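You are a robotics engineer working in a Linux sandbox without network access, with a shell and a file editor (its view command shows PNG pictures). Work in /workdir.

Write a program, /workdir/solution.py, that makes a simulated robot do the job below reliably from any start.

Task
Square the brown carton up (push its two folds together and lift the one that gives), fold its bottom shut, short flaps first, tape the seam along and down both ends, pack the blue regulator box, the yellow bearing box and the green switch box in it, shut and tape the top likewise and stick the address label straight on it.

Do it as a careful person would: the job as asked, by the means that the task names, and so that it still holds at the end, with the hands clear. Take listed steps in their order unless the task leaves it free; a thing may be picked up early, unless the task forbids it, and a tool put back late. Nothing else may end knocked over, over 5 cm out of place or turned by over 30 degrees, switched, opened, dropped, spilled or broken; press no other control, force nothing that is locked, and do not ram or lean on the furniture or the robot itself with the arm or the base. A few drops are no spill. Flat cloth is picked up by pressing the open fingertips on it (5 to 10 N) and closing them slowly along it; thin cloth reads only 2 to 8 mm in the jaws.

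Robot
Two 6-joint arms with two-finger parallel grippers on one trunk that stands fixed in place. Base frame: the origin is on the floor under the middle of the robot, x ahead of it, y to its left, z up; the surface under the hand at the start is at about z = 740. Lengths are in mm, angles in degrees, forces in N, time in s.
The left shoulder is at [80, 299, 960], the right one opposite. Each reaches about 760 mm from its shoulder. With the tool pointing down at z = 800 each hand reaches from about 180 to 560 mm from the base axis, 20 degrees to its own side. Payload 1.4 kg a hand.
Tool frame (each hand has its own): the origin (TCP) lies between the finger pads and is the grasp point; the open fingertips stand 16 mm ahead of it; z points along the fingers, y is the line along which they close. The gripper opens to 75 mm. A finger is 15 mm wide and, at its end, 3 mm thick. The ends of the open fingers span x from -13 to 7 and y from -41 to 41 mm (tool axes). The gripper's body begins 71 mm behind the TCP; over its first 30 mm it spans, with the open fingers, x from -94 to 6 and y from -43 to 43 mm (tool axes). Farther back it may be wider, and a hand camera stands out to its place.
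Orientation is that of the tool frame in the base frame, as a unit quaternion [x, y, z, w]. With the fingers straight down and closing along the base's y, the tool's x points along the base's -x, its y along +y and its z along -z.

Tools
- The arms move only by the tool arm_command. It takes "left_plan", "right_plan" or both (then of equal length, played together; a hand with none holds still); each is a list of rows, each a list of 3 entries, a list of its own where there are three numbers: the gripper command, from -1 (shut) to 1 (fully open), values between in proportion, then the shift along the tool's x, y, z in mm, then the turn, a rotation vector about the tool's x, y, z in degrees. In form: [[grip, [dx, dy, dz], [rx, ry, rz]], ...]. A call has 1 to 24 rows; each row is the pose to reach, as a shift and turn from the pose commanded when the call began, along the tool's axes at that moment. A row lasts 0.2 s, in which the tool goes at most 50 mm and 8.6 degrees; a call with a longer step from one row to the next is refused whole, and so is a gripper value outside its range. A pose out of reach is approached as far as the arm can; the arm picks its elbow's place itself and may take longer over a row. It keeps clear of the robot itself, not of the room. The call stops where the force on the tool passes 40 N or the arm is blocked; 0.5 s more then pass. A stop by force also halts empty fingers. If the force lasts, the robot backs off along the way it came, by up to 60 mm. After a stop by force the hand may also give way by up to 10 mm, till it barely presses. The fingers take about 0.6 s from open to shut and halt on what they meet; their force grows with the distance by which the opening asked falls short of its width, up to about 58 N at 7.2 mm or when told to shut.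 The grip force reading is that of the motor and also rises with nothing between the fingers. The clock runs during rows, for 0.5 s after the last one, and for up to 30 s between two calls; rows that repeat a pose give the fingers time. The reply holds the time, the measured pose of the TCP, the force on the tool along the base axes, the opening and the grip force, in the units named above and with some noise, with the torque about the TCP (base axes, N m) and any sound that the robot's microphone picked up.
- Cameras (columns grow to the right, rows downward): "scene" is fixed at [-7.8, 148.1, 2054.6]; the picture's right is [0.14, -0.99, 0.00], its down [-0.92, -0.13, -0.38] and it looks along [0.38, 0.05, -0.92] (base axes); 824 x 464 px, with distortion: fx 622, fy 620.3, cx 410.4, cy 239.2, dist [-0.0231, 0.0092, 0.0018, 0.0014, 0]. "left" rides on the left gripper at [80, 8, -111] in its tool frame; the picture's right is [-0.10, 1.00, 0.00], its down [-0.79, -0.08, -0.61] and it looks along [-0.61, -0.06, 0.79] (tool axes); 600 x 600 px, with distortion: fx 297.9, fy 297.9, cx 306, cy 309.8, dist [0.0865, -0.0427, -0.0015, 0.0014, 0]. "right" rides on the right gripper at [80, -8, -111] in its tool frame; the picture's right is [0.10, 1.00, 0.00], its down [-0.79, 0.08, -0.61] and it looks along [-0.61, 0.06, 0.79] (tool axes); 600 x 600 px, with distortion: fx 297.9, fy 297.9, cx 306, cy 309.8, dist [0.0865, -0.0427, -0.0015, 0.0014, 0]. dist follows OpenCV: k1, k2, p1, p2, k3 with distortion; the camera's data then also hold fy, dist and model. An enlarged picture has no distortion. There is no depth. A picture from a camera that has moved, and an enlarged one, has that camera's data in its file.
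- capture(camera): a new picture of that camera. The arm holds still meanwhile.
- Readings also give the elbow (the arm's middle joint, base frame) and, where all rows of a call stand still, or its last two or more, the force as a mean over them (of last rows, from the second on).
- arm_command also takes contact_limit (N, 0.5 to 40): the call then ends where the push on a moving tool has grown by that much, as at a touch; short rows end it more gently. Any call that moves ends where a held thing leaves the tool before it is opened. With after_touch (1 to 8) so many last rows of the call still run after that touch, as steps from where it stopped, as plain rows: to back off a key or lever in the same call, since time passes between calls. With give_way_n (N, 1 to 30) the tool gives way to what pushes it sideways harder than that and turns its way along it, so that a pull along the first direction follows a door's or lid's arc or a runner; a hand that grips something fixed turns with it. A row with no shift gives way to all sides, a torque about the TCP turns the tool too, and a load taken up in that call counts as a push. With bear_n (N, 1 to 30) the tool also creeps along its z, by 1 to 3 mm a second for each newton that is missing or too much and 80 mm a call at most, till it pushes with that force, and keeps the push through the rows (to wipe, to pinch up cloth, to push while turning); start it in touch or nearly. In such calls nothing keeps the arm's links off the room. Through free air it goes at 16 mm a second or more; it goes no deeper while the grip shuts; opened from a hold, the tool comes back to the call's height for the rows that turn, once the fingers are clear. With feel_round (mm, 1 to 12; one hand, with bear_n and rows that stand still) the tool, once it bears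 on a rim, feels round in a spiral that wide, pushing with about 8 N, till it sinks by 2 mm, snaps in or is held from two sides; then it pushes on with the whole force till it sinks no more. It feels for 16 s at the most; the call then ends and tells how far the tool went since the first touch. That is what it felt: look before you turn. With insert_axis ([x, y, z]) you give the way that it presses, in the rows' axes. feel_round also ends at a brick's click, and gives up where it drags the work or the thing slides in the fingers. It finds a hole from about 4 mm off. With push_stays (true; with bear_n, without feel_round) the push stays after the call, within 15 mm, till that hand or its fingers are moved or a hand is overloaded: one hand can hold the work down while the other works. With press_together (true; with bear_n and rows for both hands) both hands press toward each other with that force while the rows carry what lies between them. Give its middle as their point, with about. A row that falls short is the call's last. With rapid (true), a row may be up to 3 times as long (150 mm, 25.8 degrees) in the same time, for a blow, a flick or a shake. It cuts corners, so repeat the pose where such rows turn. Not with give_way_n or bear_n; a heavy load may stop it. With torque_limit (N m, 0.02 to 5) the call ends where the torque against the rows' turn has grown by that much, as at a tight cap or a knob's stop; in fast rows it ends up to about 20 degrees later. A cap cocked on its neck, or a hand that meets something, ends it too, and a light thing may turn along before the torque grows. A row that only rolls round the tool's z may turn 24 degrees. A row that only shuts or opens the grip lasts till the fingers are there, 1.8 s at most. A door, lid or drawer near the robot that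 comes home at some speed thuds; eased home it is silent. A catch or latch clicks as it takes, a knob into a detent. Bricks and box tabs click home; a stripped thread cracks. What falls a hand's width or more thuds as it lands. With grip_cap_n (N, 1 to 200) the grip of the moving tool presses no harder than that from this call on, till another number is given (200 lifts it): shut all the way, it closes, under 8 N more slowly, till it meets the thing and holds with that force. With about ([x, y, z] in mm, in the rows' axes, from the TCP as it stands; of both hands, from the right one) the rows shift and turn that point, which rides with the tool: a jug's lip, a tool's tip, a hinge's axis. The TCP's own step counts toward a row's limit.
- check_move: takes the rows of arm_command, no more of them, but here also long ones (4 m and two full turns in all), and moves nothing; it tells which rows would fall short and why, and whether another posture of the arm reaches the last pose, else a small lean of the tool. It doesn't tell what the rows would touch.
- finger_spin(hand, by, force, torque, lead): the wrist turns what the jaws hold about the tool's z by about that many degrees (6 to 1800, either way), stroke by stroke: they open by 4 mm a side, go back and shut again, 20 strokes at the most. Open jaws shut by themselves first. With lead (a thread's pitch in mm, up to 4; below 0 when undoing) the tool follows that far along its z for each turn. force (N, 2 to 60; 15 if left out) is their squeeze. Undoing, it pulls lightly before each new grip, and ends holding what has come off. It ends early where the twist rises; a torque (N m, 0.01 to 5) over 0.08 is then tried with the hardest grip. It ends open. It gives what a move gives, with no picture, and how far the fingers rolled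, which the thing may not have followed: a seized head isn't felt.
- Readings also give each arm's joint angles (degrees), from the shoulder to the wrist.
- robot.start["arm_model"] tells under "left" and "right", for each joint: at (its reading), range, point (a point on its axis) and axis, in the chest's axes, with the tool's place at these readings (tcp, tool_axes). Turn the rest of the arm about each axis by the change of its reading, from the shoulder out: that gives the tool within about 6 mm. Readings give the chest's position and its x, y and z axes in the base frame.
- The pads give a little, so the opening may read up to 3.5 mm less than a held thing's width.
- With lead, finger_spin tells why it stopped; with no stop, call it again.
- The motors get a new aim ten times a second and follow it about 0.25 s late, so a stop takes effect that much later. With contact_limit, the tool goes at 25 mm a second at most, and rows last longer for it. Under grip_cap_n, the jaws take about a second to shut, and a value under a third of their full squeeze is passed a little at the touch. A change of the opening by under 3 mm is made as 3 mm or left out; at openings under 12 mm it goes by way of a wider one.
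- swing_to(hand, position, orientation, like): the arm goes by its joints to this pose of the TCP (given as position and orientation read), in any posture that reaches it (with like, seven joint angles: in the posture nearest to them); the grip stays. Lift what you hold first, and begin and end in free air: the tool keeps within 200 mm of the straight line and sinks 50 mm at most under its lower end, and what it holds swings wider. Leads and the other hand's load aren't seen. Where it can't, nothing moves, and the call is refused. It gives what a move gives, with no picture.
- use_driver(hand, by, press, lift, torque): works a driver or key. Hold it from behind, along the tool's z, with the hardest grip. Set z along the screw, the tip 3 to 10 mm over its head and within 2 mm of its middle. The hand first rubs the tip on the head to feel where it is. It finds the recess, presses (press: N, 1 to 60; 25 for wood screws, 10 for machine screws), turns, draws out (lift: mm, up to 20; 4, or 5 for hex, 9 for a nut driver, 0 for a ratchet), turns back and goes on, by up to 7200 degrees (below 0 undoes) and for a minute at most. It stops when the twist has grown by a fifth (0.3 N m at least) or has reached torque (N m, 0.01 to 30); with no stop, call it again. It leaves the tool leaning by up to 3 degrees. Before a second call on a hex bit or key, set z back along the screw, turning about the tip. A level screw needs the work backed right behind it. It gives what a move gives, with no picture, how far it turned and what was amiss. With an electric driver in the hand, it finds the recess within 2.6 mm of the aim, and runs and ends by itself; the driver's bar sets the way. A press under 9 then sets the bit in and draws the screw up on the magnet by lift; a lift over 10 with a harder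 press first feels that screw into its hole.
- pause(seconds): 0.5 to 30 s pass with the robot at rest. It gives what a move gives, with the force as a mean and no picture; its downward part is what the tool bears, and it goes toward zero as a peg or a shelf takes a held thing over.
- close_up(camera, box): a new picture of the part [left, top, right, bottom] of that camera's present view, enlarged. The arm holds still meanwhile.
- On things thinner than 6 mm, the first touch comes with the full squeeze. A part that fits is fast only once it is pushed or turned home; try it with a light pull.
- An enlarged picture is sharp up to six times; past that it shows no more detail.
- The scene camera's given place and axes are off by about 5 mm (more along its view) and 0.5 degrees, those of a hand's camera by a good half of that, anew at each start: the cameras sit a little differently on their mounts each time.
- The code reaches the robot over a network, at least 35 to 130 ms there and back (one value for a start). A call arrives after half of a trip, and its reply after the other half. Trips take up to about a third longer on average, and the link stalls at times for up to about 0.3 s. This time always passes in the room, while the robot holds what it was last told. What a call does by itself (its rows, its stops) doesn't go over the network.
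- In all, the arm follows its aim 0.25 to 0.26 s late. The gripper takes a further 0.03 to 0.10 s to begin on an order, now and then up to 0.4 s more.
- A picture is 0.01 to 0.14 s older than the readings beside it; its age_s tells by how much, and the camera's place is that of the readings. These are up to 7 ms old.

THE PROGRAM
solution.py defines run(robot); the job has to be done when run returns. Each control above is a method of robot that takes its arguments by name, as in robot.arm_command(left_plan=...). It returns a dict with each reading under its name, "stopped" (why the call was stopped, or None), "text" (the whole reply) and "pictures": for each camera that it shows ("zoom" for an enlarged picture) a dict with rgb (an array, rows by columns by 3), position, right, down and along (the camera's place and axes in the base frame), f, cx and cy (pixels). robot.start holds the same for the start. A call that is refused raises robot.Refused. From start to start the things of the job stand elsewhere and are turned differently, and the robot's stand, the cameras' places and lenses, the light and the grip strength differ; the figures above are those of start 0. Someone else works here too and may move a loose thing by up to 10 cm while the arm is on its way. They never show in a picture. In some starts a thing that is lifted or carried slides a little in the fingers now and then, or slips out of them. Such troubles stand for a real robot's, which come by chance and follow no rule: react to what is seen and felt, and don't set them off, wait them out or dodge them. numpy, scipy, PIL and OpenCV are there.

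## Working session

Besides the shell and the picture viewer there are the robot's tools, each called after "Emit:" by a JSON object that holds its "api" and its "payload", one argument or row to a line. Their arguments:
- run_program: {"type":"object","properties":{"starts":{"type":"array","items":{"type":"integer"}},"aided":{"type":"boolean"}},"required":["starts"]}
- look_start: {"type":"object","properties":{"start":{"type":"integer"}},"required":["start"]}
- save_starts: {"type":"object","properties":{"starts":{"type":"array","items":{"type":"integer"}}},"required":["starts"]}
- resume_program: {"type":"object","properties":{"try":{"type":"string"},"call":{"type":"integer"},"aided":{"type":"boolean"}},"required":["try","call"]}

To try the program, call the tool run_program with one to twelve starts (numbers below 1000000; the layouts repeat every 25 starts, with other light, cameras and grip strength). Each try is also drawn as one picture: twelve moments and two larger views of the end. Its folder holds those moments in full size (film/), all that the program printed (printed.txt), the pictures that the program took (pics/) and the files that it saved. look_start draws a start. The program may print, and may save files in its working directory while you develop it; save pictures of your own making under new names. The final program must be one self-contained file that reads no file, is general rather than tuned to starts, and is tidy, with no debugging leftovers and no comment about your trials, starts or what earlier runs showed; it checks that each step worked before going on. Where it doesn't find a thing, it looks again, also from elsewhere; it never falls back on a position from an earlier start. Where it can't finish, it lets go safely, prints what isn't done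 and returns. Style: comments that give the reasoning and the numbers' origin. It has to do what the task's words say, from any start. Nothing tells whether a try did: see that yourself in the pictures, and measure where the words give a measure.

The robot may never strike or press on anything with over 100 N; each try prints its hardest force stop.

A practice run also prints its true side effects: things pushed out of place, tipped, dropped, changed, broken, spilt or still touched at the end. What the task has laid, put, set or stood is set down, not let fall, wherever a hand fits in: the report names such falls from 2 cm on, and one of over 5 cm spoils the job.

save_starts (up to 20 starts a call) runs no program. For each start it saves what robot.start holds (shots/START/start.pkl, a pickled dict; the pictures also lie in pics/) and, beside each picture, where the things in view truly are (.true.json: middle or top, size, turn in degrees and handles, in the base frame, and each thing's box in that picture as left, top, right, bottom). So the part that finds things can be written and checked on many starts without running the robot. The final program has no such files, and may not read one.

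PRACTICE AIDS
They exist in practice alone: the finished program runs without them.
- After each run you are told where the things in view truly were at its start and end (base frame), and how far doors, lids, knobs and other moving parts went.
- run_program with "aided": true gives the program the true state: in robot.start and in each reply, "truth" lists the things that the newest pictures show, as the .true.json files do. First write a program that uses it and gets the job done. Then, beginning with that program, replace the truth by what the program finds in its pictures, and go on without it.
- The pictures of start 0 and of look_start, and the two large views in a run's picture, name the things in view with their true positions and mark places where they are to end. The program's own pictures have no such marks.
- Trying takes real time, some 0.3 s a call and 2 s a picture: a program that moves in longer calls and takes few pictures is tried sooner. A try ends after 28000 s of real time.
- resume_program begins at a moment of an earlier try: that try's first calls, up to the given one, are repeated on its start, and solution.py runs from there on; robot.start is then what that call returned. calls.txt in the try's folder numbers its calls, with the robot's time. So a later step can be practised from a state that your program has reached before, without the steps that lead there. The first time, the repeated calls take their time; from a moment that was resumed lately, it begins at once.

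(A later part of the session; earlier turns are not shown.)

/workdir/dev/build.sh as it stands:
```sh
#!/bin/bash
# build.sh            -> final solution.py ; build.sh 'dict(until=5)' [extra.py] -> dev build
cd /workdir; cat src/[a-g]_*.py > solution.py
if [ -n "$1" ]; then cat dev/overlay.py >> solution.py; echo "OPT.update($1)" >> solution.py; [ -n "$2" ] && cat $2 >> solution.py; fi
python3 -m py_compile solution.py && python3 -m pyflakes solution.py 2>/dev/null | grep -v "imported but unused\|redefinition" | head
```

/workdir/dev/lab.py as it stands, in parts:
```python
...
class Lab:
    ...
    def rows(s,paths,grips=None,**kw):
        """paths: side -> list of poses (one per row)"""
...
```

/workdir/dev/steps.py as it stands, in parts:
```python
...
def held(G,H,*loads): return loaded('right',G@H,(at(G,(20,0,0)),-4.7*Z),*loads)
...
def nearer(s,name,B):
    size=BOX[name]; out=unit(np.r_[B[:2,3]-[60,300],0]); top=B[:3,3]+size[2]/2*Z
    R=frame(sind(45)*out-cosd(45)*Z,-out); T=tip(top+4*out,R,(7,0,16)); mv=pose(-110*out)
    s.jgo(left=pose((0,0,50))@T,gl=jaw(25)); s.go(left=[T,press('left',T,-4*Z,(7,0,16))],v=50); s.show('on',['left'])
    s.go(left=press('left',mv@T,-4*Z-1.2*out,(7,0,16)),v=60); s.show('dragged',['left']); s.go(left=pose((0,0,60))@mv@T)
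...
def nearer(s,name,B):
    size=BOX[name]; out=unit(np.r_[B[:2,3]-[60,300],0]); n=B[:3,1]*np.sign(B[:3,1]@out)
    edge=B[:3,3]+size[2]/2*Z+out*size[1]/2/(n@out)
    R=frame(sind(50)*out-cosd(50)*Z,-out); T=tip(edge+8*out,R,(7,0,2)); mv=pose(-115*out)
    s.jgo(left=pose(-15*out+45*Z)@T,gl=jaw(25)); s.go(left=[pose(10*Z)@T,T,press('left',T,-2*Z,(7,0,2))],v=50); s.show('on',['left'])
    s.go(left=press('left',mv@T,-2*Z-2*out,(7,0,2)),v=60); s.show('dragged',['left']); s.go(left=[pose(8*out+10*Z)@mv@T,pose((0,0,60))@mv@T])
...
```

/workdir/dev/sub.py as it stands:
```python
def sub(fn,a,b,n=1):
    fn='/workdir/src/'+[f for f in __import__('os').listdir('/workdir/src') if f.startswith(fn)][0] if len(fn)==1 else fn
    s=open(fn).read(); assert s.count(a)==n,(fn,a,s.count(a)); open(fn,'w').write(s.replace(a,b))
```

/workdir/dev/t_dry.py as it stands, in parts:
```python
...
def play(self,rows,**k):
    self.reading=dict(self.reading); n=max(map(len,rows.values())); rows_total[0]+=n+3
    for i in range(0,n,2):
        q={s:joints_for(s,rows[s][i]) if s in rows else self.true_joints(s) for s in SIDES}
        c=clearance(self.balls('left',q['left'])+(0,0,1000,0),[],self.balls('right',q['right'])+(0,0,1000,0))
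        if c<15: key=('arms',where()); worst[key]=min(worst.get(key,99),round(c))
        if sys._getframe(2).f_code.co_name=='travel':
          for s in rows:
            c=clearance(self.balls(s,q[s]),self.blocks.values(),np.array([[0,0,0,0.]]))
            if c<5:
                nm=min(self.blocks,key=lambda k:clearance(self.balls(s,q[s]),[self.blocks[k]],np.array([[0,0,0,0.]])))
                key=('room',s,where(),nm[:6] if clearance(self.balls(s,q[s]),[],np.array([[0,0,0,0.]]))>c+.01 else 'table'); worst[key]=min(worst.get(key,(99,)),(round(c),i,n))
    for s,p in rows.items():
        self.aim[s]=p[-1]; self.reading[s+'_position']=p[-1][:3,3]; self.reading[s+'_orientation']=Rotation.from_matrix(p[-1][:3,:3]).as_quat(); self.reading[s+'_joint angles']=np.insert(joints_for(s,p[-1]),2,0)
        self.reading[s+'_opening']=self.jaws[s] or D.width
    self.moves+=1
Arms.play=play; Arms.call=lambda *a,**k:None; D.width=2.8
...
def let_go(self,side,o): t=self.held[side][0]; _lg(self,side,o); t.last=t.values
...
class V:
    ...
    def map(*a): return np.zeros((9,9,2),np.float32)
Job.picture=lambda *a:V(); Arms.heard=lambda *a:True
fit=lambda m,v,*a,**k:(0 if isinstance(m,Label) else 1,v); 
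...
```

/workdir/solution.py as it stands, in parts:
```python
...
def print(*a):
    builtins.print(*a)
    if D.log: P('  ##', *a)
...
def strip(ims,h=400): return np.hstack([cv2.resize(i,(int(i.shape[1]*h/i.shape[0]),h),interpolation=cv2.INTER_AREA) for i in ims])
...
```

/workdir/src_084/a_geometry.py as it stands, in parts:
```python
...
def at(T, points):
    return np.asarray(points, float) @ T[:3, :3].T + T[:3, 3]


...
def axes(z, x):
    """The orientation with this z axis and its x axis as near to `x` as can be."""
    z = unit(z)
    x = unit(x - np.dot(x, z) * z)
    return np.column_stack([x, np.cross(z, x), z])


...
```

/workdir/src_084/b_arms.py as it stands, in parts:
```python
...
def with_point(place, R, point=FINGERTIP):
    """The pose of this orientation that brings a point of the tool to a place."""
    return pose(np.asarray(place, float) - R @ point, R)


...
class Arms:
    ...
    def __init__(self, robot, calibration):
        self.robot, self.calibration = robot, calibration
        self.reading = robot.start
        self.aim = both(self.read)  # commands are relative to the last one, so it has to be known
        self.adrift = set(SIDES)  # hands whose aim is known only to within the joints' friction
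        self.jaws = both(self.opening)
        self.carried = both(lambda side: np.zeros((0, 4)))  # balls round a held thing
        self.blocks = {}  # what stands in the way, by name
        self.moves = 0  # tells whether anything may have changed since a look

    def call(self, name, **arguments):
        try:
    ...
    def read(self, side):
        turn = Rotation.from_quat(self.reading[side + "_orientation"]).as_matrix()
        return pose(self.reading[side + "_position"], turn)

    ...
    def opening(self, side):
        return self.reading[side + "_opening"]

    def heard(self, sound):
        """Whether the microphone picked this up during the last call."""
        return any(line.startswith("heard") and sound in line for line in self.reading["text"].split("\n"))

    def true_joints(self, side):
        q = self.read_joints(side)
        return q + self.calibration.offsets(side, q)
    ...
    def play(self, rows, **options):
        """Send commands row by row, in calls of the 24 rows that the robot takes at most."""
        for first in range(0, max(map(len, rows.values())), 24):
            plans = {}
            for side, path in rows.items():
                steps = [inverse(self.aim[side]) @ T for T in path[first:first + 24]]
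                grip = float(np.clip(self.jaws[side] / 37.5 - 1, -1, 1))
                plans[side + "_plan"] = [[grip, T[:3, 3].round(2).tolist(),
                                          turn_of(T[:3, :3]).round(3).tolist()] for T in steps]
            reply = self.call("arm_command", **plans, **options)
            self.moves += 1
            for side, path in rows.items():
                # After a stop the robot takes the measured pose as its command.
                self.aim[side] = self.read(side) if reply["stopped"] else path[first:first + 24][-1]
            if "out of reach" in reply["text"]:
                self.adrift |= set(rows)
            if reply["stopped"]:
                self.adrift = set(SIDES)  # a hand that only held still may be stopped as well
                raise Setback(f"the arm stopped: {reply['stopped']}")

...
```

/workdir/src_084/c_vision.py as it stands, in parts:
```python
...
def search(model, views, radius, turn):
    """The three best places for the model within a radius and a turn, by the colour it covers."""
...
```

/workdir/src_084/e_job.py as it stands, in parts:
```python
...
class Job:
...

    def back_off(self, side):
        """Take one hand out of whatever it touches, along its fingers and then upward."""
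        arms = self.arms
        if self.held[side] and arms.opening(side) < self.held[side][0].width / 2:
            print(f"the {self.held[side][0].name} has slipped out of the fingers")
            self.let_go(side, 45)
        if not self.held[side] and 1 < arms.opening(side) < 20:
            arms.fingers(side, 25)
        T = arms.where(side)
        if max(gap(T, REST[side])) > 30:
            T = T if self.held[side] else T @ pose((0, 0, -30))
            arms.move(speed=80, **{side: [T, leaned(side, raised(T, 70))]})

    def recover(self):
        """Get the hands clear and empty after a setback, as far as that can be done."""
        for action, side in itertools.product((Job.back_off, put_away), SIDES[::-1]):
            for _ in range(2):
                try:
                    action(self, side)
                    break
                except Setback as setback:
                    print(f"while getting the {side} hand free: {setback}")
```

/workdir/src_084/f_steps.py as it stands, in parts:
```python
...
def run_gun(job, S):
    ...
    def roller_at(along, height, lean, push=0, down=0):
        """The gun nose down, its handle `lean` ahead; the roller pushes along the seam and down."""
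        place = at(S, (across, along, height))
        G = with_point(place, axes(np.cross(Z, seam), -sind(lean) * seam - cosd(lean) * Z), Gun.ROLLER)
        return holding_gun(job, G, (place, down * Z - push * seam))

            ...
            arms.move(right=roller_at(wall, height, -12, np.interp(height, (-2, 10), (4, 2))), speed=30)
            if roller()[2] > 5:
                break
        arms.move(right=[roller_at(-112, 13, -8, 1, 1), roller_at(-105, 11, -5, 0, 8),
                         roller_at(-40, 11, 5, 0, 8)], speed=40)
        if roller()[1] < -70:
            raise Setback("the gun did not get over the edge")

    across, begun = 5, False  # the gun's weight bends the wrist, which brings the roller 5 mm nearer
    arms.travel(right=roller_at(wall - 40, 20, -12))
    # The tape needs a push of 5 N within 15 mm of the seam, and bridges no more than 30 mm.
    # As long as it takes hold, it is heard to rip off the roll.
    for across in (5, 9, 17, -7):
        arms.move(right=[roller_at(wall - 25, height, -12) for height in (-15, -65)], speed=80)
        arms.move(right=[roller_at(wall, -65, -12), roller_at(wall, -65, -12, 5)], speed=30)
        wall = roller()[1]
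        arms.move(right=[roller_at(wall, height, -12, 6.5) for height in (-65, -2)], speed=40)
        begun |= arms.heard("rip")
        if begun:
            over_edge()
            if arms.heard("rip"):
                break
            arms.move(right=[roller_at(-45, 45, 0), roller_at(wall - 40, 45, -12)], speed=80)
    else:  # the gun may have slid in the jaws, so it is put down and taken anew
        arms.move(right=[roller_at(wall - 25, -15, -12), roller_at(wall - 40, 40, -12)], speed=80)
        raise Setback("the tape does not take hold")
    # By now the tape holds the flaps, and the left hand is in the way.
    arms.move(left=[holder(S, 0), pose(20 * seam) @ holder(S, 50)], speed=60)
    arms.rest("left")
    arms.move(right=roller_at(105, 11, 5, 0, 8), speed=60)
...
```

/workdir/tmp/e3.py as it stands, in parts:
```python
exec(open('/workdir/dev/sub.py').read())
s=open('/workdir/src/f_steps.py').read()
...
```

```bash
cd /workdir; grep "run_gun\|over_edge\|roller\|heard\|  tape\|##" runs/084_start77/log.txt | sed -n 1,90p | cut -c1-150
```

```text
    272 run_gun:1736 r tip[ 520 -280 1117] e[ -2  -3 -41] r[ 1  8 -1] F[ 3 -2 -3] o21.8
         roller [   8.2 -179.8   23. ]
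    273 run_gun:1740 r tip[ 514 -264 1037] e[ -8  -1 -35] r[ 0  7 -0] F[-2 -0 -2] o21.8
         roller [   8.6 -163.7  -57.6]
    274 run_gun:1741 r tip[ 508 -238 1032] e[  5 -29 -31] r[-6  4 -6] F[ 1 -4 -5] o21.8
         roller [   7.9 -133.2  -61.3]
     !! 275 heard: rip
    275 run_gun:1743 r tip[ 506 -237 1084] e[ 10 -40 -42] r[-8  4 -8] F[ 1 -7 -9] o21.8
         roller [   2.9 -131.7   -8.3]
    276 over_edge:1727 r tip[ 506 -238 1086] e[  4 -25 -44] r[-5  6 -5] F[ 1 -5 -7] o21.8
    277 over_edge:1727 r tip[ 508 -237 1096] e[  3 -19 -42] r[-3  6 -4] F[ 1 -2 -7] o21.8
    278 over_edge:1727 r tip[ 505 -231 1104] e[ -1  -7 -42] r[-1  7 -1] F[-1 -2 -7] o21.8
     !! 279 heard: rip, rip, rip
    280 over_edge:1730 r tip[ 466 -106 1118] e[ 6 -2 34] r[ 4 -6 -1] F[-2 -3  2] o21.8
     !! 281 heard: snap
    281 run_gun:1749 r tip[ 514 -276 1139] e[ -6  -1 -44] r[ 1  8 -0] F[-3  2 -5] o21.8
         roller [   2.6 -173.6   45.3]
    282 run_gun:1740 r tip[ 517 -261 1037] e[ -8  -2 -36] r[ 0  7 -0] F[ 1  1 -1] o21.8
         roller [  12.7 -161.9  -57.8]
    283 run_gun:1741 r tip[ 512 -235 1033] e[  5 -30 -32] r[-6  3 -6] F[ 4 -6 -5] o21.8
         roller [  12.8 -133.3  -61.5]
     !! 284 heard: rip
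    284 run_gun:1743 r tip[ 510 -236 1084] e[ 10 -39 -42] r[-8  4 -8] F[ 1 -5 -8] o21.8
         roller [   6.6 -131.9   -9. ]
    285 over_edge:1727 r tip[ 510 -237 1085] e[  4 -25 -46] r[-5  6 -5] F[ 1 -5 -6] o21.8
    286 over_edge:1727 r tip[ 511 -236 1095] e[  3 -19 -44] r[-4  6 -4] F[ 2 -3 -7] o21.8
    287 over_edge:1727 r tip[ 510 -231 1103] e[ -1  -8 -43] r[-1  7 -2] F[-0 -0 -5] o21.8
     !! 288 heard: rip, rip, rip
    289 over_edge:1730 r tip[ 470 -104 1118] e[ 6 -2 34] r[ 4 -6 -1] F[ 0 -2  3] o21.8
     !! 290 heard: snap
    290 run_gun:1749 r tip[ 518 -275 1138] e[ -6  -1 -45] r[ 0  8 -1] F[-5  2 -6] o21.8
         roller [   6.4 -174.3   43.4]
    291 run_gun:1740 r tip[ 525 -258 1038] e[ -8  -1 -35] r[ 0  7 -0] F[ 0 -0 -2] o21.8
         roller [  20.4 -161.1  -56.9]
    292 run_gun:1741 r tip[ 519 -233 1031] e[  5 -31 -34] r[-6  4 -6] F[ 4 -5 -3] o21.8
         roller [  18.8 -133.6  -63.1]
     !! 293 heard: rip
    293 run_gun:1743 r tip[ 518 -234 1084] e[ 10 -40 -43] r[-8  4 -8] F[ 2 -7 -7] o21.8
         roller [  14.6 -132.1   -9.3]
    294 over_edge:1727 r tip[ 518 -235 1084] e[  4 -26 -47] r[-5  6 -5] F[ 2 -4 -5] o21.8
    295 over_edge:1727 r tip[ 518 -234 1092] e[  2 -20 -47] r[-4  6 -4] F[ 0 -4 -6] o21.8
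    296 over_edge:1727 r tip[ 517 -226 1105] e[ -0  -5 -42] r[-1  7 -1] F[ 4 -0 -5] o21.8
    298 over_edge:1730 r tip[ 478 -102 1118] e[ 6 -2 35] r[ 4 -6 -1] F[-1 -3  3] o21.8
     !! 299 heard: snap, rip, snap
    299 run_gun:1749 r tip[ 527 -272 1139] e[ -5  -0 -45] r[ 1  8 -0] F[-3  1 -7] o21.8
         roller [  15.6 -173.5   44.5]
    300 run_gun:1740 r tip[ 502 -266 1038] e[ -8  -1 -34] r[ 0  7 -0] F[-0 -1 -1] o21.8
         roller [  -4.2 -161.8  -57.2]
    301 run_gun:1741 r tip[ 496 -240 1032] e[  5 -29 -30] r[-6  3 -6] F[ 5 -6 -3] o21.8
         roller [  -3.9 -133.2  -61.5]
     !! 302 heard: rip
    302 run_gun:1743 r tip[ 495 -240 1084] e[ 11 -38 -41] r[-8  4 -8] F[  3  -7 -11] o21.8
         roller [  -8.8 -132.    -9.3]
    303 over_edge:1727 r tip[ 495 -241 1086] e[  4 -25 -44] r[-5  6 -5] F[ 1 -4 -8] o21.8
    304 over_edge:1727 r tip[ 496 -240 1096] e[  2 -18 -42] r[-3  6 -4] F[ 3 -3 -2] o21.8
    305 over_edge:1727 r tip[ 494 -234 1104] e[ -1  -7 -42] r[-1  7 -1] F[-1 -0 -7] o21.8
     !! 306 heard: rip, rip, rip
    307 over_edge:1730 r tip[ 455 -109 1118] e[ 6 -2 33] r[ 4 -6 -1] F[-2 -3  2] o21.8
     !! 308 heard: snap
    308 run_gun:1749 r tip[ 503 -279 1138] e[ -6  -0 -44] r[ 1  8 -0] F[-4  1 -7] o21.8
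         roller [  -9.4 -174.    43.7]
    309 run_gun:1751 r tip[ 505 -278 1139] e[ -4   0 -39] r[ 1  7 -0] F[-3  1 -8] o21.8
         roller [  -2.8 -173.4   44.1]
  ## tape: the tape does not take hold
  tape (np.True_, np.False_, np.False_)
  tape (np.True_, np.False_, np.False_)
    393 run_gun:1736 r tip[ 525 -278 1117] e[ -2  -2 -41] r[ 1  8 -1] F[ 5 -0 -2] o21.8
         roller [   8.7 -179.    22.6]
    394 run_gun:1740 r tip[ 519 -263 1038] e[ -7  -1 -34] r[ 0  7 -0] F[-0 -1 -0] o21.8
         roller [   9.6 -163.6  -56.5]
    395 run_gun:1741 r tip[ 513 -237 1032] e[  7 -29 -30] r[-6  3 -6] F[ 4 -4 -4] o21.8
         roller [   9.  -133.5  -61. ]
     !! 396 heard: rip
    396 run_gun:1743 r tip[ 510 -236 1083] e[ 11 -39 -41] r[-8  3 -8] F[ 6 -7 -7] o21.8
         roller [   2.9 -131.4   -9.2]
    397 over_edge:1727 r tip[ 510 -237 1084] e[  4 -25 -45] r[-5  6 -5] F[ 1 -4 -7] o21.8
    398 over_edge:1727 r tip[ 512 -236 1093] e[  3 -19 -44] r[-4  6 -4] F[ 2 -3 -7] o21.8
    399 over_edge:1727 r tip[ 510 -231 1102] e[ -1  -8 -43] r[-1  7 -2] F[ 4 -2 -4] o21.8
     !! 400 heard: rip, rip, rip
    401 over_edge:1730 r tip[ 467 -107 1118] e[ 5 -3 34] r[ 4 -6 -1] F[-2 -3  2] o21.8
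     !! 402 heard: snap
    402 run_gun:1749 r tip[ 519 -275 1140] e[ -6  -1 -43] r[ 1  8 -0] F[-4  1 -6] o21.8
         roller [   2.6 -174.4   45.7]
    403 run_gun:1740 r tip[ 523 -261 1039] e[ -7  -2 -34] r[ 0  7 -0] F[-0  0 -0] o21.8
         roller [  12.8 -162.4  -56.1]
    404 run_gun:1741 r tip[ 515 -235 1030] e[  6 -31 -32] r[-6  4 -6] F[ 4 -6 -3] o21.8
         roller [  10.3 -133.3  -63.2]
     !! 405 heard: rip
    405 run_gun:1743 r tip[ 514 -235 1085] e[ 12 -40 -40] r[-8  3 -8] F[ 1 -5 -7] o21.8
         roller [   7.1 -131.8   -8.2]
```

```bash
cd /workdir && cat > tmp/strokes.py <<'E'
import re,sys,glob
for run in sys.argv[1:]:
    print(run); out='';h=''
    for l in open(f'runs/{run}/log.txt'):
        m=re.match(r'\s+!! \d+ heard: (.*)',l)
        if m: h+=''.join(w.strip()[0] for w in m[1].split(' / ')[0].split(',')); continue
        m=re.match(r'\s+\d+ (\w+):(\d+) (\w) tip',l)
        if m:
            fn,ln=m[1],int(m[2])
            if fn in('run_gun','over_edge'):
                out+=f" {ln%100}{':'+h if h else ''}" 
            elif out: print('   ',out, '|',h); out=''
            h=''
        if l.startswith('  tape (') : print('      ',l.strip().replace('np.','').replace('_',''))
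E
python3 tmp/strokes.py 084_start75 084_start80 084_start91 084_start96 084_start99 084_start82| cut -c1-260 | uniq; grep -n "arms.move\|arms.travel" solution.py | awk -F: '$1>1715 && $1<1770' | cut -c1-130
```

```text
084_start75
     36 40 41 43:r 27 27 27 30:rrr 49:s 40 41 43:r 27 27 27 30:rrr 49:s 40 41 43:r 27 27 27 30:rr 49:s 40 41 43:r 27 27 27 30:rrr 49:s 51 | 
       tape (True, False, False)
     36 40 41 43:r 27 27 27 30:rrr 54 55 56:rrr 58:rs 60 61 | 
       tape (True, True, True)
     36 40 41:r 43:rsr 27 27 30:rrr 49:s 40 41:r 43:sr 27 27 27 30:rrr 49:s 40 41:r 43:rsr 27 27 30:rrr 49:s 40 41:r 43:rsr 27 27:r 30:rr 49:s 51 | 
       tape (True, False, False)
     36 40 41:r 43:srr 27 27 30:rrr 49:s 40 41:r 43:sr 27 27 30:rrr 49:s 40 41:r 43:sr 27 27 30:rr 49:s 40 41:r 43:rsr 27 27 30:srrr 49:s 51 | 
       tape (True, False, True)
     36 40 41:r 43:rsr 27 27 27 30:rrr 54 55 56:rrr 58:rs 60 61 | 
       tape (True, True, True)
084_start80
     36 40 41 43:r 27 27 27 30:rrr 49:s 40 41 43:r 27 27 27 30:rrr 49:s 40 41 43:r 27 27 27:r 30:r 49:s 40 41 43 27 27 27 30:rrr 49:s 51 | 
       tape (True, False, False)
     36 40 41 43:r 27 27 27 30:rrr 49:s 40 41 43:r 27 27 27 30:rrr 49:s 40 41 43:r 27 27 27 30:sr 54 55 56:s 58 60 61 | 
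       tape (True, False, True)
     36 40 41 43:r 27 27 27 30:rrr 49:s 40 41 43:r 27 27 27 30:rrr 54 55 56:rrr 58:rs 60 61 | 
       tape (True, True, True)
     36 40 41:r 43:rsr 27 27 27 30:rrr 54 55 56:rrr 58:rs 60 61 | 
       tape (True, True, False)
     36 40 41:r 43:rsr 27 27 27 30:rrr 49:s 40 41:r 43:rsr 27 27 27 30:rrr 49:s 40 41:r 43:rsr 27 27 27 30:rsr 54 55 56:s 58 60 61 | 
       tape (True, True, True)
084_start91
     36 40 41 43:r 27 27 27 30:rrr 54 55 56:rrr 58:rs 60 61 | 
       tape (True, True, False)
     36 40 41 43:r 27 27 27 30:rrr 49:s 40 41 43:r 27 27 27 30:rrr 49:s 40 41 43:r 27 27 27 30 49:srs 40 41 43:r 27 27 27 30:rrr 49:s 51 | 
       tape (True, True, True)
     36 40 41:r 43:rsr 27 27 27 30:rr 49:s 40 41:r 43:rsr 27 27 30:rrr 54 55 56:rr 58:rs 60 61 | 
       tape (True, True, False)
     36 40 41:r 43:rsr 27 27 30:rrr 54 55 56:rr 58:rs 60 61 | 
       tape (True, True, True)
084_start96
     36 40 41 43:r 27 27 27 30:rrr 54 55 56:rr 58:rs 60 61 | 
       tape (True, True, False)
     36 40 41 43:r 27 27 27 30:rrr 54 55 56:rr 58:rs 60 61 | 
       tape (True, True, True)
     36 40 41:r 43:rsrr 27 27 30:rrr 54 55 56:rr 58:rs 60 61 | 
       tape (True, True, False)
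     36 40 41:r 43:rsr 27 27 27 30:rrr 54 55 56:rr 58:rs 60 61 | 
       tape (True, True, True)
084_start99
     36 40 41 43:r 27 27 27 30:rrr 54 55 56:rrr 58:rs 60 61 | 
       tape (True, True, False)
     36 40 41 43:r 27 27 27 30:rrr 49:s 40 41 43:r 27 27 27 30:rrr 49:s 40 41 43:r 27 27 27 30:rr 54 55 56:s 58 60 61 | 
       tape (True, True, True)
     36 40 41:r 43:rsr 27 27 27 30:rrr 49:s 40 41:r 43:rsr 27 27 27 30:rrr 54 55 56:rrr 58:rs 60 61 | 
       tape (True, True, False)
     36 40 41:r 43:rsr 27 27 27 30:rrr 54 55 56:rrr 58:rs 60 61 | 
       tape (True, True, True)
084_start82
     36 40 41 43:r 27 27 27 30:rrr 49:s 40 41 43:r 27 27 27 30:rrr 49:s 40 41 43:r 27 27 27 30:rrr 49:s 40 41 43:r 27 27 27 30:rrr 49:s 51 | 
       tape (True, False, False)
     36 40 41 43:r 27 27 27 30:rrr 49:s 40 41 43:r 27 27 27 30:rrr 49:s 40 41 43:r 27 27 27 30:rr 49:s 40 41 43:r 27 27 27 30:rrr 49:s 51 | 
       tape (True, False, True)
     36 40 41 43:r 27 27 27 30:rrr 49:s 40 41 43:r 27 27 27 30:rrr 49:s 40 41 43:r 27 27 27 30:rr 49:s 40 41 43:r 27 27 27 30:rrr 49:s 51 | 
       tape (True, False, True)
     36 40 41 43:r 27 27 27 30:rrr 49:s 40 41 43:r 27 27 27 30:rrr 49:s 40 41 43:r 27 27 27 30:rr 49:s 40 41 43:r 27 27 27 30:srrr 49:s 51 | 
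       tape (True, False, True)
     36 40 41 43:r 27 27 27 30:rrr 49:s 40 41 43:r 27 27 27 30:rrr 49:s 40 41 43:r 27 27 27 30:rr 49:s 40 41 43:r 27 27 27 30:rrr 49:s 51 | 
       tape (True, False, True)
     36 40 41 43:r 27 27 30:rrr 49:s 40 41 43:r 27 27 27 30:rrr 49:s 40 41 43:r 27 27 30:rr 49:s 40 41 43:r 27 27:r 30:rr 49:s 51 | 
       tape (True, False, True)
     36 40 41 43:r 27 27 27 30:rrr 49:s 40 41 43:r 27 27 27 30:rrr 49:s 40 41 43:r 27 27 27 30:rr 49:s 40 41 43:r 27 27 27 30:rrr 49:s 51 | 
1727:            arms.move(right=roller_at(wall, height, -12, np.interp(height, (-2, 10), (4, 2))), speed=30)
1730:        arms.move(right=[roller_at(-112, 13, -8, 1, 1), roller_at(-105, 11, -5, 0, 8),
1736:    arms.travel(right=roller_at(wall - 40, 20, -12))
1740:        arms.move(right=[roller_at(wall - 25, height, -12) for height in (-15, -65)], speed=80)
1741:        arms.move(right=[roller_at(wall, -65, -12), roller_at(wall, -65, -12, 5)], speed=30)
1743:        arms.move(right=[roller_at(wall, height, -12, 6.5) for height in (-65, -2)], speed=40)
1749:            arms.move(right=[roller_at(-45, 45, 0), roller_at(wall - 40, 45, -12)], speed=80)
1751:        arms.move(right=[roller_at(wall - 25, -15, -12), roller_at(wall - 40, 40, -12)], speed=80)
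1754:    arms.move(left=[holder(S, 0), pose(20 * seam) @ holder(S, 50)], speed=60)
1756:    arms.move(right=roller_at(105, 11, 5, 0, 8), speed=60)
1758:    arms.move(right=[roller_at(140, 11, 5, 0, 2.5)] + [roller_at(142, -12, 5, 0, down) for down in (2, 6)],
1760:    arms.move(right=roller_at(145, 40, 5), speed=80)
1761:    arms.move(right=[roller_at(0, 70, 0), roller_at(wall - 40, 60, -12)], speed=120)
```

```bash
cd /workdir && python3 tmp/strokes.py $(ls runs | grep ^084) | python3 -c "
import sys,re
for l in sys.stdin:
    if l.startswith('084'): print(l.strip()); continue
    if 'tape' in l: continue
    A=l.split(' 40 ')[1:]; o=[]
    for a in A:
        w=re.search(r'43:?(\w*)',a); t=re.search(r'30:?(\w*)',a); u=re.search(r'56:?(\w*)',a); c=re.search(r'58:?(\w*)',a)
        o.append(f\"{w[1] if w else '?':4}/{t[1] if t else '?':4}\"+(f'/{u[1]}/{c[1]}' if u and c else ''))
    print('   ',' | '.join(o),' END',l.split('|')[-1].strip())
" | uniq -c | cut -c1-120; grep -h "GUN true" runs/08[14]_*/log.txt | awk -F'[][]' '{split($2,a," "); split($4,b," "); k=(a[2]>0)?"top":"wall"; n[k]++; d=a[1]; s[k]+=d; q[k]+=d*d; r[k]+=b[1]; e=a[1]-b[1]; se[k]+=e; qe[k]+=e*e} END{for(k in n) print k,n[k],"true",s[k]/n[k],sqrt(q[k]/n[k]-(s[k]/n[k])^2),"read",r[k]/n[k],"true-read",se[k]/n[k],sqrt(qe[k]/n[k]-(se[k]/n[k])^2)}'; grep -B1 "GUN true" runs/084_*/log.txt | grep -v "^--" | cut -c6-140 | paste - - | awk '{$1=substr($1,1,11); print}' | sed 's/runs\/084_start[0-9]*\/log.txt://' | cut -c1-150 | head -50
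```

```text
      1 084_start75
      1     r   /rrr  | r   /rrr  | r   /rr   | r   /rrr   END 
      1     r   /rrr /rrr/rs  END 
      1     rsr /rrr  | sr  /rrr  | rsr /rrr  | rsr /rr    END 
      1     srr /rrr  | sr  /rrr  | sr  /rr   | rsr /srrr  END 
      1     rsr /rrr /rrr/rs  END 
      1 084_start77
      3     r   /rrr  | r   /rrr  | r   /     | r   /rrr   END 
      1     r   /rrr  | r   /rrr  | r   /     | r   /rr    END 
      1     r   /rrr  | r   /rrr  | r   /rr   | r   /rrr   END 
      1     r   /rrr  | r   /rr   | r   /      END 
      1     r   /rrr  | r   /rrr  | r   /     | r   /rrr   END 
      1 084_start80
      1     r   /rrr  | r   /rrr  | r   /r    |     /rrr   END 
      1     r   /rrr  | r   /rrr  | r   /sr  /s/  END 
      1     r   /rrr  | r   /rrr /rrr/rs  END 
      1     rsr /rrr /rrr/rs  END 
      1     rsr /rrr  | rsr /rrr  | rsr /rsr /s/  END 
      1 084_start82
      1     r   /rrr  | r   /rrr  | r   /rrr  | r   /rrr   END 
      2     r   /rrr  | r   /rrr  | r   /rr   | r   /rrr   END 
      1     r   /rrr  | r   /rrr  | r   /rr   | r   /srrr  END 
      1     r   /rrr  | r   /rrr  | r   /rr   | r   /rrr   END 
      1     r   /rrr  | r   /rrr  | r   /rr   | r   /rr    END 
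      1     r   /rrr  | r   /rrr  | r   /rr   | r   /rrr   END 
      1 084_start84
      1     r   /rr   | r   /rr   | r   /     | r   /rr    END 
      1     r   /rr   | r   /rr   |     /     | r   /rr    END 
      1     r   /rr   | r   /rr   | r   /     | r   /rr    END 
      2     r   /rr   | r   /rr   |     /     | r   /rr    END 
      1     r   /rr   | r   /rr   | r   /      END 
      1     r   /rr   | r   /rr   | r   /     | r   /rr    END 
      1 084_start86
      1     rr  /rrr /rrr/rs  END 
      1     r   /rrr  | r   /rrr  | r   /     | r   /rrr   END 
      1     rsr /rrr  | rsr /rrr  | rsr /      END 
      1     rsr /rrr  | sr  /rrr  | rsr /r    | rsr /rrr   END 
      1     rsr /rrr  | rsr /rrr  | r   /     | rsr /rrr   END 
      1     rsr /rrr  | rsr /rrr  | rsr /      END 
      1     rsr /rrr  | rsr /rr   | r   /     | rsr /rrr   END 
      2     rsr /rrr  | rsr /rrr  | rsr /      END 
      1 084_start91
      1     r   /rrr /rrr/rs  END 
      1     r   /rrr  | r   /rrr  | r   /     | r   /rrr   END 
      1     rsr /rr   | rsr /rrr /rr/rs  END 
      1     rsr /rrr /rr/rs  END 
      1 084_start92
      1     r   /rrr  | r   /rrr  | r   /sr   | r   /rrr   END 
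      1     r   /rr   | r   /rrr  | r   /sr   | r   /rrr   END 
      1     r   /rrr  | r   /rrr  |     /     | r   /rrr   END 
      1 084_start94
      1     r   /rrr  | r   /rrrr/rrr/rs  END 
      1     r   /rrr  | r   /rrr  | r   /r    |     /rrr   END 
      1     rsr /rr   | rsr /rrr  | rsr /r    | r   /srr   END 
      1     rsr /rrr /rrr/rs  END 
      1 084_start96
      2     r   /rrr /rr/rs  END 
      1     rsrr/rrr /rr/rs  END 
      1     rsr /rrr /rr/rs  END 
      1 084_start97
      1     r   /rrr  | r   /rrr /rr/rs  END 
      1     r   /rrr  | r   /rrr  | r   /     | r   /rrr   END 
      1     rsr /rrr  | rsr /rrr  | rsr /     | rsr /rrr /rr/rs  END 
      1     rsr /rrr /rr/rs  END 
      1 084_start99
      1     r   /rrr /rrr/rs  END 
      1     r   /rrr  | r   /rrr  | r   /rr  /s/  END 
      1     rsr /rrr  | rsr /rrr /rrr/rs  END 
      1     rsr /rrr /rrr/rs  END 
wall 50 true 4.906 5.37615 read 4.41 true-read 0.496 6.01129
top 71 true -2.48451 11.2098 read 5.58028 true-read -8.06479 10.9918
084_start75 roller [ 4.1 93.6 11. ] 084_start75/log.txt: roller GUN true [ 2.2 58.8 157.5] yaw -182 read [ 3.4 58.1 157. ]
084_start75 roller [ 4.9 93.1 11.1] 084_start75/log.txt: roller GUN true [ 2.4 59.2 157. ] yaw -182 read [ 4. 58. 157.2] old
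084_start80 roller [18.5 95. 13.7] 084_start80/log.txt: roller GUN true [ 16.6 60.8 158.5] yaw -179 read [ 16.7 59.3 159.6]
084_start80 roller [11. 95.2 13.9] 084_start80/log.txt: roller GUN true [ 8.1 57.3 158.5] yaw -179 read [ 9.1 60. 159.9]
084_start80 roller [ 7.5 93.8 13.1] 084_start80/log.txt: roller GUN true [-15.6 35.9 158. ] yaw -173 read [ 6.1 58.9 159.3] old
084_start80 roller [19.7 95.5 13.4] 084_start80/log.txt: roller GUN true [ -9.9 40. 158. ] yaw -170 read [ 17.5 60.1 159.4] old
084_start86 roller [ 6.1 94.2 13.3] 084_start86/log.txt: roller GUN true [ 3.5 63.3 158.5] yaw -177 read [ 5. 59.1 159.4]
084_start91 roller [ 5.6 94.2 13.8] 084_start91/log.txt: roller GUN true [ 3.8 60.9 157.5] yaw -182 read [ 4.1 58.2 159.7]
084_start91 roller [11.4 95. 14.4] 084_start91/log.txt: roller GUN true [ 8.4 63.6 157. ] yaw -183 read [ 9.9 59.1 160.3] old
084_start91 roller [ 7.8 94.8 14.3] 084_start91/log.txt: roller GUN true [ -1.4 65.7 157. ] yaw -180 read [ 5.9 59.1 160.2] old
084_start94 roller [ 9.7 96.4 13.5] 084_start94/log.txt: roller GUN true [ 8.7 59.2 157.5] yaw -179 read [ 8.8 60.7 159.4]
084_start94 roller [ 5.3 95.8 13.7] 084_start94/log.txt: roller GUN true [ 2.1 61.8 157. ] yaw -177 read [ 4.3 60.7 159.7] old
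084_start96 roller [ 7.2 94.2 14.5] 084_start96/log.txt: roller GUN true [ 3.9 57.1 158.5] yaw -180 read [ 5. 58.5 160.4]
084_start96 roller [ 8. 95.2 14.9] 084_start96/log.txt: roller GUN true [ 4.6 59.5 157.5] yaw -179 read [ 5.7 59. 160.7]
084_start96 roller [ 7.4 93.8 13.1] 084_start96/log.txt: roller GUN true [ 5.1 57.6 158. ] yaw -182 read [ 6. 58.3 159.1] old
084_start96 roller [ 7.5 95.7 14. ] 084_start96/log.txt: roller GUN true [ 3.9 61.1 158. ] yaw -178 read [ 6. 60. 159.9] old
084_start97 roller [10. 93.9 13.1] 084_start97/log.txt: roller GUN true [ 9.6 58.8 158.5] yaw -181 read [ 8.4 58.8 159.2]
084_start97 roller [-6.1 93.8 12.3] 084_start97/log.txt: roller GUN true [ -5.4 60.9 158. ] yaw -184 read [ -6.8 59.1 158.5] old
084_start97 roller [ 5.9 93.6 12.4] 084_start97/log.txt: roller GUN true [ 3.8 60.3 158. ] yaw -180 read [ 4.7 59. 158.6] old
084_start99 roller [ 6.3 94.6 13.3] 084_start99/log.txt: roller GUN true [ 2.2 62.1 158.5] yaw -181 read [ 4.9 59.6 159.4]
084_start99 roller [18.2 94.8 13.1] 084_start99/log.txt: roller GUN true [ 16.6 64. 158.5] yaw -183 read [ 17.3 59.7 159.2]
084_start99 roller [11.5 94.8 13.4] 084_start99/log.txt: roller GUN true [ 9.5 62.7 158. ] yaw -181 read [ 9.9 59.8 159.5] old
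084_start99 roller [ 7.7 93.4 12.4] 084_start99/log.txt: roller GUN true [ -1.6 63.6 158. ] yaw -176 read [ 6.2 58. 158.4] old
```

```bash
cd /workdir && grep -n -B14 -A8 "left the tool" runs/084_start92/log.txt | cut -c1-200; for r in runs/08[0-4]_*; do grep -H -A1 "left the tool" $r/log.txt | grep -v "##" | cut -c6-190; done | head -40
```

```text
473-         roller [  -6.4 -129.    -7.6]
474-    537 over_edge:1727 r tip[ 536 -237 1086] e[  8 -25 -45] r[-5  5 -5] F[ 2 -4 -7] o21.9
475-    538 over_edge:1727 r tip[ 536 -238 1091] e[  6 -20 -48] r[-4  6 -4] F[ 2 -3 -8] o21.9
476-    539 over_edge:1727 r tip[ 536 -237 1100] e[  4 -13 -47] r[-3  7 -3] F[-0 -2 -6] o21.9
477-     !! 540 heard: rip, rip, rip
478-    541 over_edge:1730 r tip[ 494 -109 1121] e[ 6 -3 38] r[ 4 -6 -1] F[-3 -3  2] o21.8
479-     !! 542 heard: snap
480-    542 run_gun:1749 r tip[ 543 -276 1139] e[ -3  -1 -45] r[ 1  8 -0] F[-7  1 -9] o21.8
481-         roller [  -8.5 -170.8   45.1]
482-    543 run_gun:1751 r tip[ 546 -275 1135] e[ -0   0 -45] r[ 1  7 -0] F[-4  0 -7] o21.8
483-         roller [  -2.6 -171.5   39.9]
484-  ## tape: the tape does not take hold
485-    544 back_off:1186 r tip[ 542 -275 1166] e[ -3  -1 -38] r[ 1  6 -0] F[ -6   1 -10] o21.8
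486-    545 back_off:1186 l tip[ 438   19 1016] e[ 0 -0 -6] r[0 0 0] F[ 1 -1  0] o55.7
487:     !! 546 stopped in row 9 (right hand): the held thing left the tool; the commanded pose is now the measured one
488-    546 put_gun:1293 r tip[ 556 -339 1050] e[115 106 238] r[ 55 -54 -50] F[-0  0  0] o0.0
489:  ## while getting the right hand free: the arm stopped: stopped in row 9 (right hand): the held thing left the tool; the commanded pose is now the measured one
490-    547 put_gun:1293 r tip[ 427 -445  812] e[3 2 3] r[ 0 -1  0] F[ 3 -0  1] o0.0
491-    549 put_gun:1294 r tip[ 417 -437  752] e[ 4 -1  5] r[-1 -1 -0] F[-5  2  2] o0.0
492-    550 let_go:1173 r tip[ 414 -436  751] e[ 1 -0  4] r[-0 -0  0] F[ 1 -0  1] o49.8
493-    551 put_gun:1296 r tip[ 409 -434  812] e[-3  1 -6] r[-0  1  0] F[ 3  0 -2] o49.8
494-STEP 552 t=1082 [12] tape  #3
495-    553 look:1147 l tip[ 287  252 1025] e[ 0  1 -4] r[1 1 0] F[3 2 4] o55.7 | r tip[ 289 -254 1029] e[ 2 -3  1] r[-1 -0  0] F[ 2 -1  2] o49.8
496-  see 557 Carton#0 slr s=0.92 [458.9 -47.6  17.7  91.9  89.9  89.9  90.   89.9] (1.1s) TRUE mid[468.  -47.5 876. ] front[386.0, -76.0, 876.0] tilt90 yaw-72 in[469.0, -50.0, 921.0] 18 bbf=90 fbf=90
497-  tape (np.True_, np.False_, np.True_)
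080_start47/log.txt:     !! 163 stopped in row 4 (right hand): the held thing left the tool; the commanded pose is now the measured one
080_start47/log.txt-    163 take_gun:1283 r tip[ 417 -426  801] e[-5  3 -7] r[ 1  1 -0] F[ 1  1 -1] o0.0
082_start54/log.txt:     !! 302 heard: rip, snap, thud / stopped in row 9 (right hand): the held thing left the tool; the commanded pose is now the measured one
082_start54/log.txt-    302 put_gun:1291 r tip[ 523 -204 1056] e[ 75 247 249] r[ 42 -59 -33] F[1 1 0] o0.0
082_start65/log.txt:     !! 380 stopped in row 4 (right hand): the held thing left the tool; the commanded pose is now the measured one
082_start65/log.txt-    380 take_gun:1286 r tip[ 419 -446  800] e[-6  3 -9] r[1 2 0] F[-0 -0 -0] o0.0
082_start67/log.txt:     !! 661 stopped in row 8 (right hand): the held thing left the tool; the commanded pose is now the measured one
082_start67/log.txt-    661 run_gun:1723 r tip[ 453 -439  878] e[ -94 -160 -188] r[-87  56  34] F[-0 -0 -0] o0.0

083_start16/log.txt:     !! 146 stopped in row 6 (right hand): the held thing left the tool; the commanded pose is now the measured one
083_start16/log.txt-    146 peel_test:2222 r tip[654   3 817] e[ 91  -3 -92] r[-0  2  0] F[ 0 -0  0] o0.0
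083_start16/log.txt-    147 back_off:1186 r tip[626  -0 889] e[ -1  -2 -11] r[-0  1  0] F[ 0  0 -3] o0.0

083_start16/log.txt:     !! 192 stopped in row 5 (right hand): the held thing left the tool; the commanded pose is now the measured one
083_start16/log.txt-    192 peel_test:2222 r tip[656 -14 815] e[106 -13 -94] r[-0  1  0] F[ 0 -0  0] o0.0
083_start16/log.txt-    193 back_off:1186 r tip[627 -14 888] e[ -2  -2 -10] r[-0  1  0] F[ 0 -1 -4] o0.0
083_start34/log.txt:     !! 161 stopped in row 5 (right hand): the held thing left the tool; the commanded pose is now the measured one
083_start34/log.txt-    161 peel_test:2222 r tip[586 -67 819] e[113  -1 -88] r[-1  1  0] F[0 0 0] o0.0
083_start34/log.txt-    162 back_off:1186 r tip[557 -69 893] e[-2 -2 -9] r[-0  1  0] F[-2 -2 -2] o0.0
084_start92/log.txt:     !! 546 stopped in row 9 (right hand): the held thing left the tool; the commanded pose is now the measured one
084_start92/log.txt-    546 put_gun:1293 r tip[ 556 -339 1050] e[115 106 238] r[ 55 -54 -50] F[-0  0  0] o0.0
084_start92/log.txt-    547 put_gun:1293 r tip[ 427 -445  812] e[3 2 3] r[ 0 -1  0] F[ 3 -0  1] o0.0
```

```bash
cd /workdir && python3 - <<'E'
exec(open('dev/sub.py').read())
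sub('b','''    def heard(self, sound):
        """Whether the microphone picked this up during the last call."""
        return any(line.startswith("heard") and sound in line for line in self.reading["text"].split("\\n"))

''','')
sub('b','''        self.moves = 0  # tells whether anything may have changed since a look
''','''        self.moves = 0  # tells whether anything may have changed since a look
        self.heard = ""  # the sounds during the last move
''')
sub('b','''        for first in range(0, max(map(len, rows.values())), 24):
''','''        self.heard = ""
        for first in range(0, max(map(len, rows.values())), 24):
''')
sub('b','''            self.moves += 1
''','''            self.moves += 1
            self.heard += " ".join(line for line in reply["text"].split("\\n") if line.startswith("heard"))
''')
sub('f','''        begun |= arms.heard("rip")''','''        begun |= "rip" in arms.heard''')
sub('f','''            if arms.heard("rip"):
                break''','''            if "rip" in arms.heard:
                break''')
sub('f','''        place = at(S, (across, along, height))
        G = with_point(place, axes(np.cross(Z, seam)''','''        # Unless the carton bears it, its weight bends the wrist and brings the roller 5 mm nearer.
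        place = at(S, (across + (0 if down else 5), along, height))
        G = with_point(place, axes(np.cross(Z, seam)''')
sub('f','''    across, begun = 5, False  # the gun's weight bends the wrist, which brings the roller 5 mm nearer
''','''    across, begun = 0, False
''')
sub('f','''for across in (5, 9, 17, -7):''','''for across in (0, 10, -10):''')
sub('e','''    def back_off(self, side):
        """Take one hand out of whatever it touches, along its fingers and then upward."""
        arms = self.arms
        if self.held[side] and arms.opening(side) < self.held[side][0].width / 2:
            print(f"the {self.held[side][0].name} has slipped out of the fingers")
            self.let_go(side, 45)
''','''    def notice_slip(self, side):
        if self.held[side] and self.arms.opening(side) < self.held[side][0].width / 2:
            print(f"the {self.held[side][0].name} has slipped out of the fingers")
            self.let_go(side, 45)

    def back_off(self, side):
        """Take one hand out of whatever it touches, along its fingers and then upward."""
        arms = self.arms
''')
sub('e','''                try:
                    action(self, side)
''','''                try:
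                    self.notice_slip(side)
                    action(self, side)
''')
E
sed -i 's/; Arms.heard=lambda \*a:True//; s/^    self.moves+=1$/    self.moves+=1; self.heard="rip"/' dev/t_dry.py
grep -n "heard" src/*.py dev/t_dry.py | cut -c1-140; python3 dev/t_dry.py 4 13 2>&1 | cut -c1-170; sed -n '/^def run_gun/,/^def tape_seen/p' src/f_steps.py; ls runs/084_start92/*.jpg | tail -3
```

```text
src/b_arms.py:187:        self.heard = ""  # the sounds during the last move
src/b_arms.py:255:        self.heard = ""
src/b_arms.py:265:            self.heard += " ".join(line for line in reply["text"].split("\n") if line.startswith("heard"))
src/f_steps.py:543:    # As long as it takes hold, it is heard to rip off the roll.
src/f_steps.py:549:        begun |= "rip" in arms.heard
src/f_steps.py:552:            if "rip" in arms.heard:
dev/t_dry.py:27:    self.moves+=1; self.heard="rip"
layout 4 edge None C [405. 175.   0.] L [640. -60.   0.] gun [ 449. -246.   10.] [ 514.  395. -141.] [ 368.  415. -110.] [ 628.  382. -116.]
room left 7:square_up:247 carton (1, 20, 25)
margin left 8:stand_up:299 (1.2, array([ 61.,  29.,  56.,  87., 121., -16.]), 'off', array([0., 0.]))
room left 10:look:107 carton (-25, 0, 35)
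room left 12:look:107 carton (0, 0, 32)
4
robot time 594.0
def run_gun(job, S):
    """Roll tape up the right end wall and along the seam, and cut it at the far edge."""
    arms = job.arms
    seam = S[:3, 1]
    wall = -HALF_LENGTH - 12  # the roller's middle when it touches the wall

    def roller_at(along, height, lean, push=0, down=0):
        """The gun nose down, its handle `lean` ahead; the roller pushes along the seam and down."""
        # Unless the carton bears it, its weight bends the wrist and brings the roller 5 mm nearer.
        place = at(S, (across + (0 if down else 5), along, height))
        G = with_point(place, axes(np.cross(Z, seam), -sind(lean) * seam - cosd(lean) * Z), Gun.ROLLER)
        return holding_gun(job, G, (place, down * Z - push * seam))

    def roller():
        return at(inverse(S) @ arms.where("right") @ inverse(TAPING_GRASP), Gun.ROLLER)

    def over_edge():
        # The full push would fling the roller off the carton, so it creeps up and eases.
        for height in range(-2, 35, 6):
            arms.move(right=roller_at(wall, height, -12, np.interp(height, (-2, 10), (4, 2))), speed=30)
            if roller()[2] > 5:
                break
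        arms.move(right=[roller_at(-112, 13, -8, 1, 1), roller_at(-105, 11, -5, 0, 8),
                         roller_at(-40, 11, 5, 0, 8)], speed=40)
        if roller()[1] < -70:
            raise Setback("the gun did not get over the edge")

    across, begun = 0, False
    arms.travel(right=roller_at(wall - 40, 20, -12))
    # The tape needs a push of 5 N within 15 mm of the seam, and bridges no more than 30 mm.
    # As long as it takes hold, it is heard to rip off the roll.
    for across in (0, 10, -10):
        arms.move(right=[roller_at(wall - 25, height, -12) for height in (-15, -65)], speed=80)
        arms.move(right=[roller_at(wall, -65, -12), roller_at(wall, -65, -12, 5)], speed=30)
        wall = roller()[1]
        arms.move(right=[roller_at(wall, height, -12, 6.5) for height in (-65, -2)], speed=40)
        begun |= "rip" in arms.heard
        if begun:
            over_edge()
            if "rip" in arms.heard:
                break
            arms.move(right=[roller_at(-45, 45, 0), roller_at(wall - 40, 45, -12)], speed=80)
    else:  # the gun may have slid in the jaws, so it is put down and taken anew
        arms.move(right=[roller_at(wall - 25, -15, -12), roller_at(wall - 40, 40, -12)], speed=80)
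        raise Setback("the tape does not take hold")
    # By now the tape holds the flaps, and the left hand is in the way.
    arms.move(left=[holder(S, 0), pose(20 * seam) @ holder(S, 50)], speed=60)
    arms.rest("left")
    arms.move(right=roller_at(105, 11, 5, 0, 8), speed=60)
    # As the roller drops over the edge, the blade behind it comes down on the tape.
    arms.move(right=[roller_at(140, 11, 5, 0, 2.5)] + [roller_at(142, -12, 5, 0, down) for down in (2, 6)],
              speed=40)
    arms.move(right=roller_at(145, 40, 5), speed=80)
    arms.move(right=[roller_at(0, 70, 0), roller_at(wall - 40, 60, -12)], speed=120)


def tape_seen(job):
runs/084_start92/v0737.jpg
runs/084_start92/v0740.jpg
runs/084_start92/v0743.jpg
```

```bash
cd /workdir && dev/build.sh 'dict()' && rm -rf src_085 && cp -r src src_085
```

```text
(no output)
```

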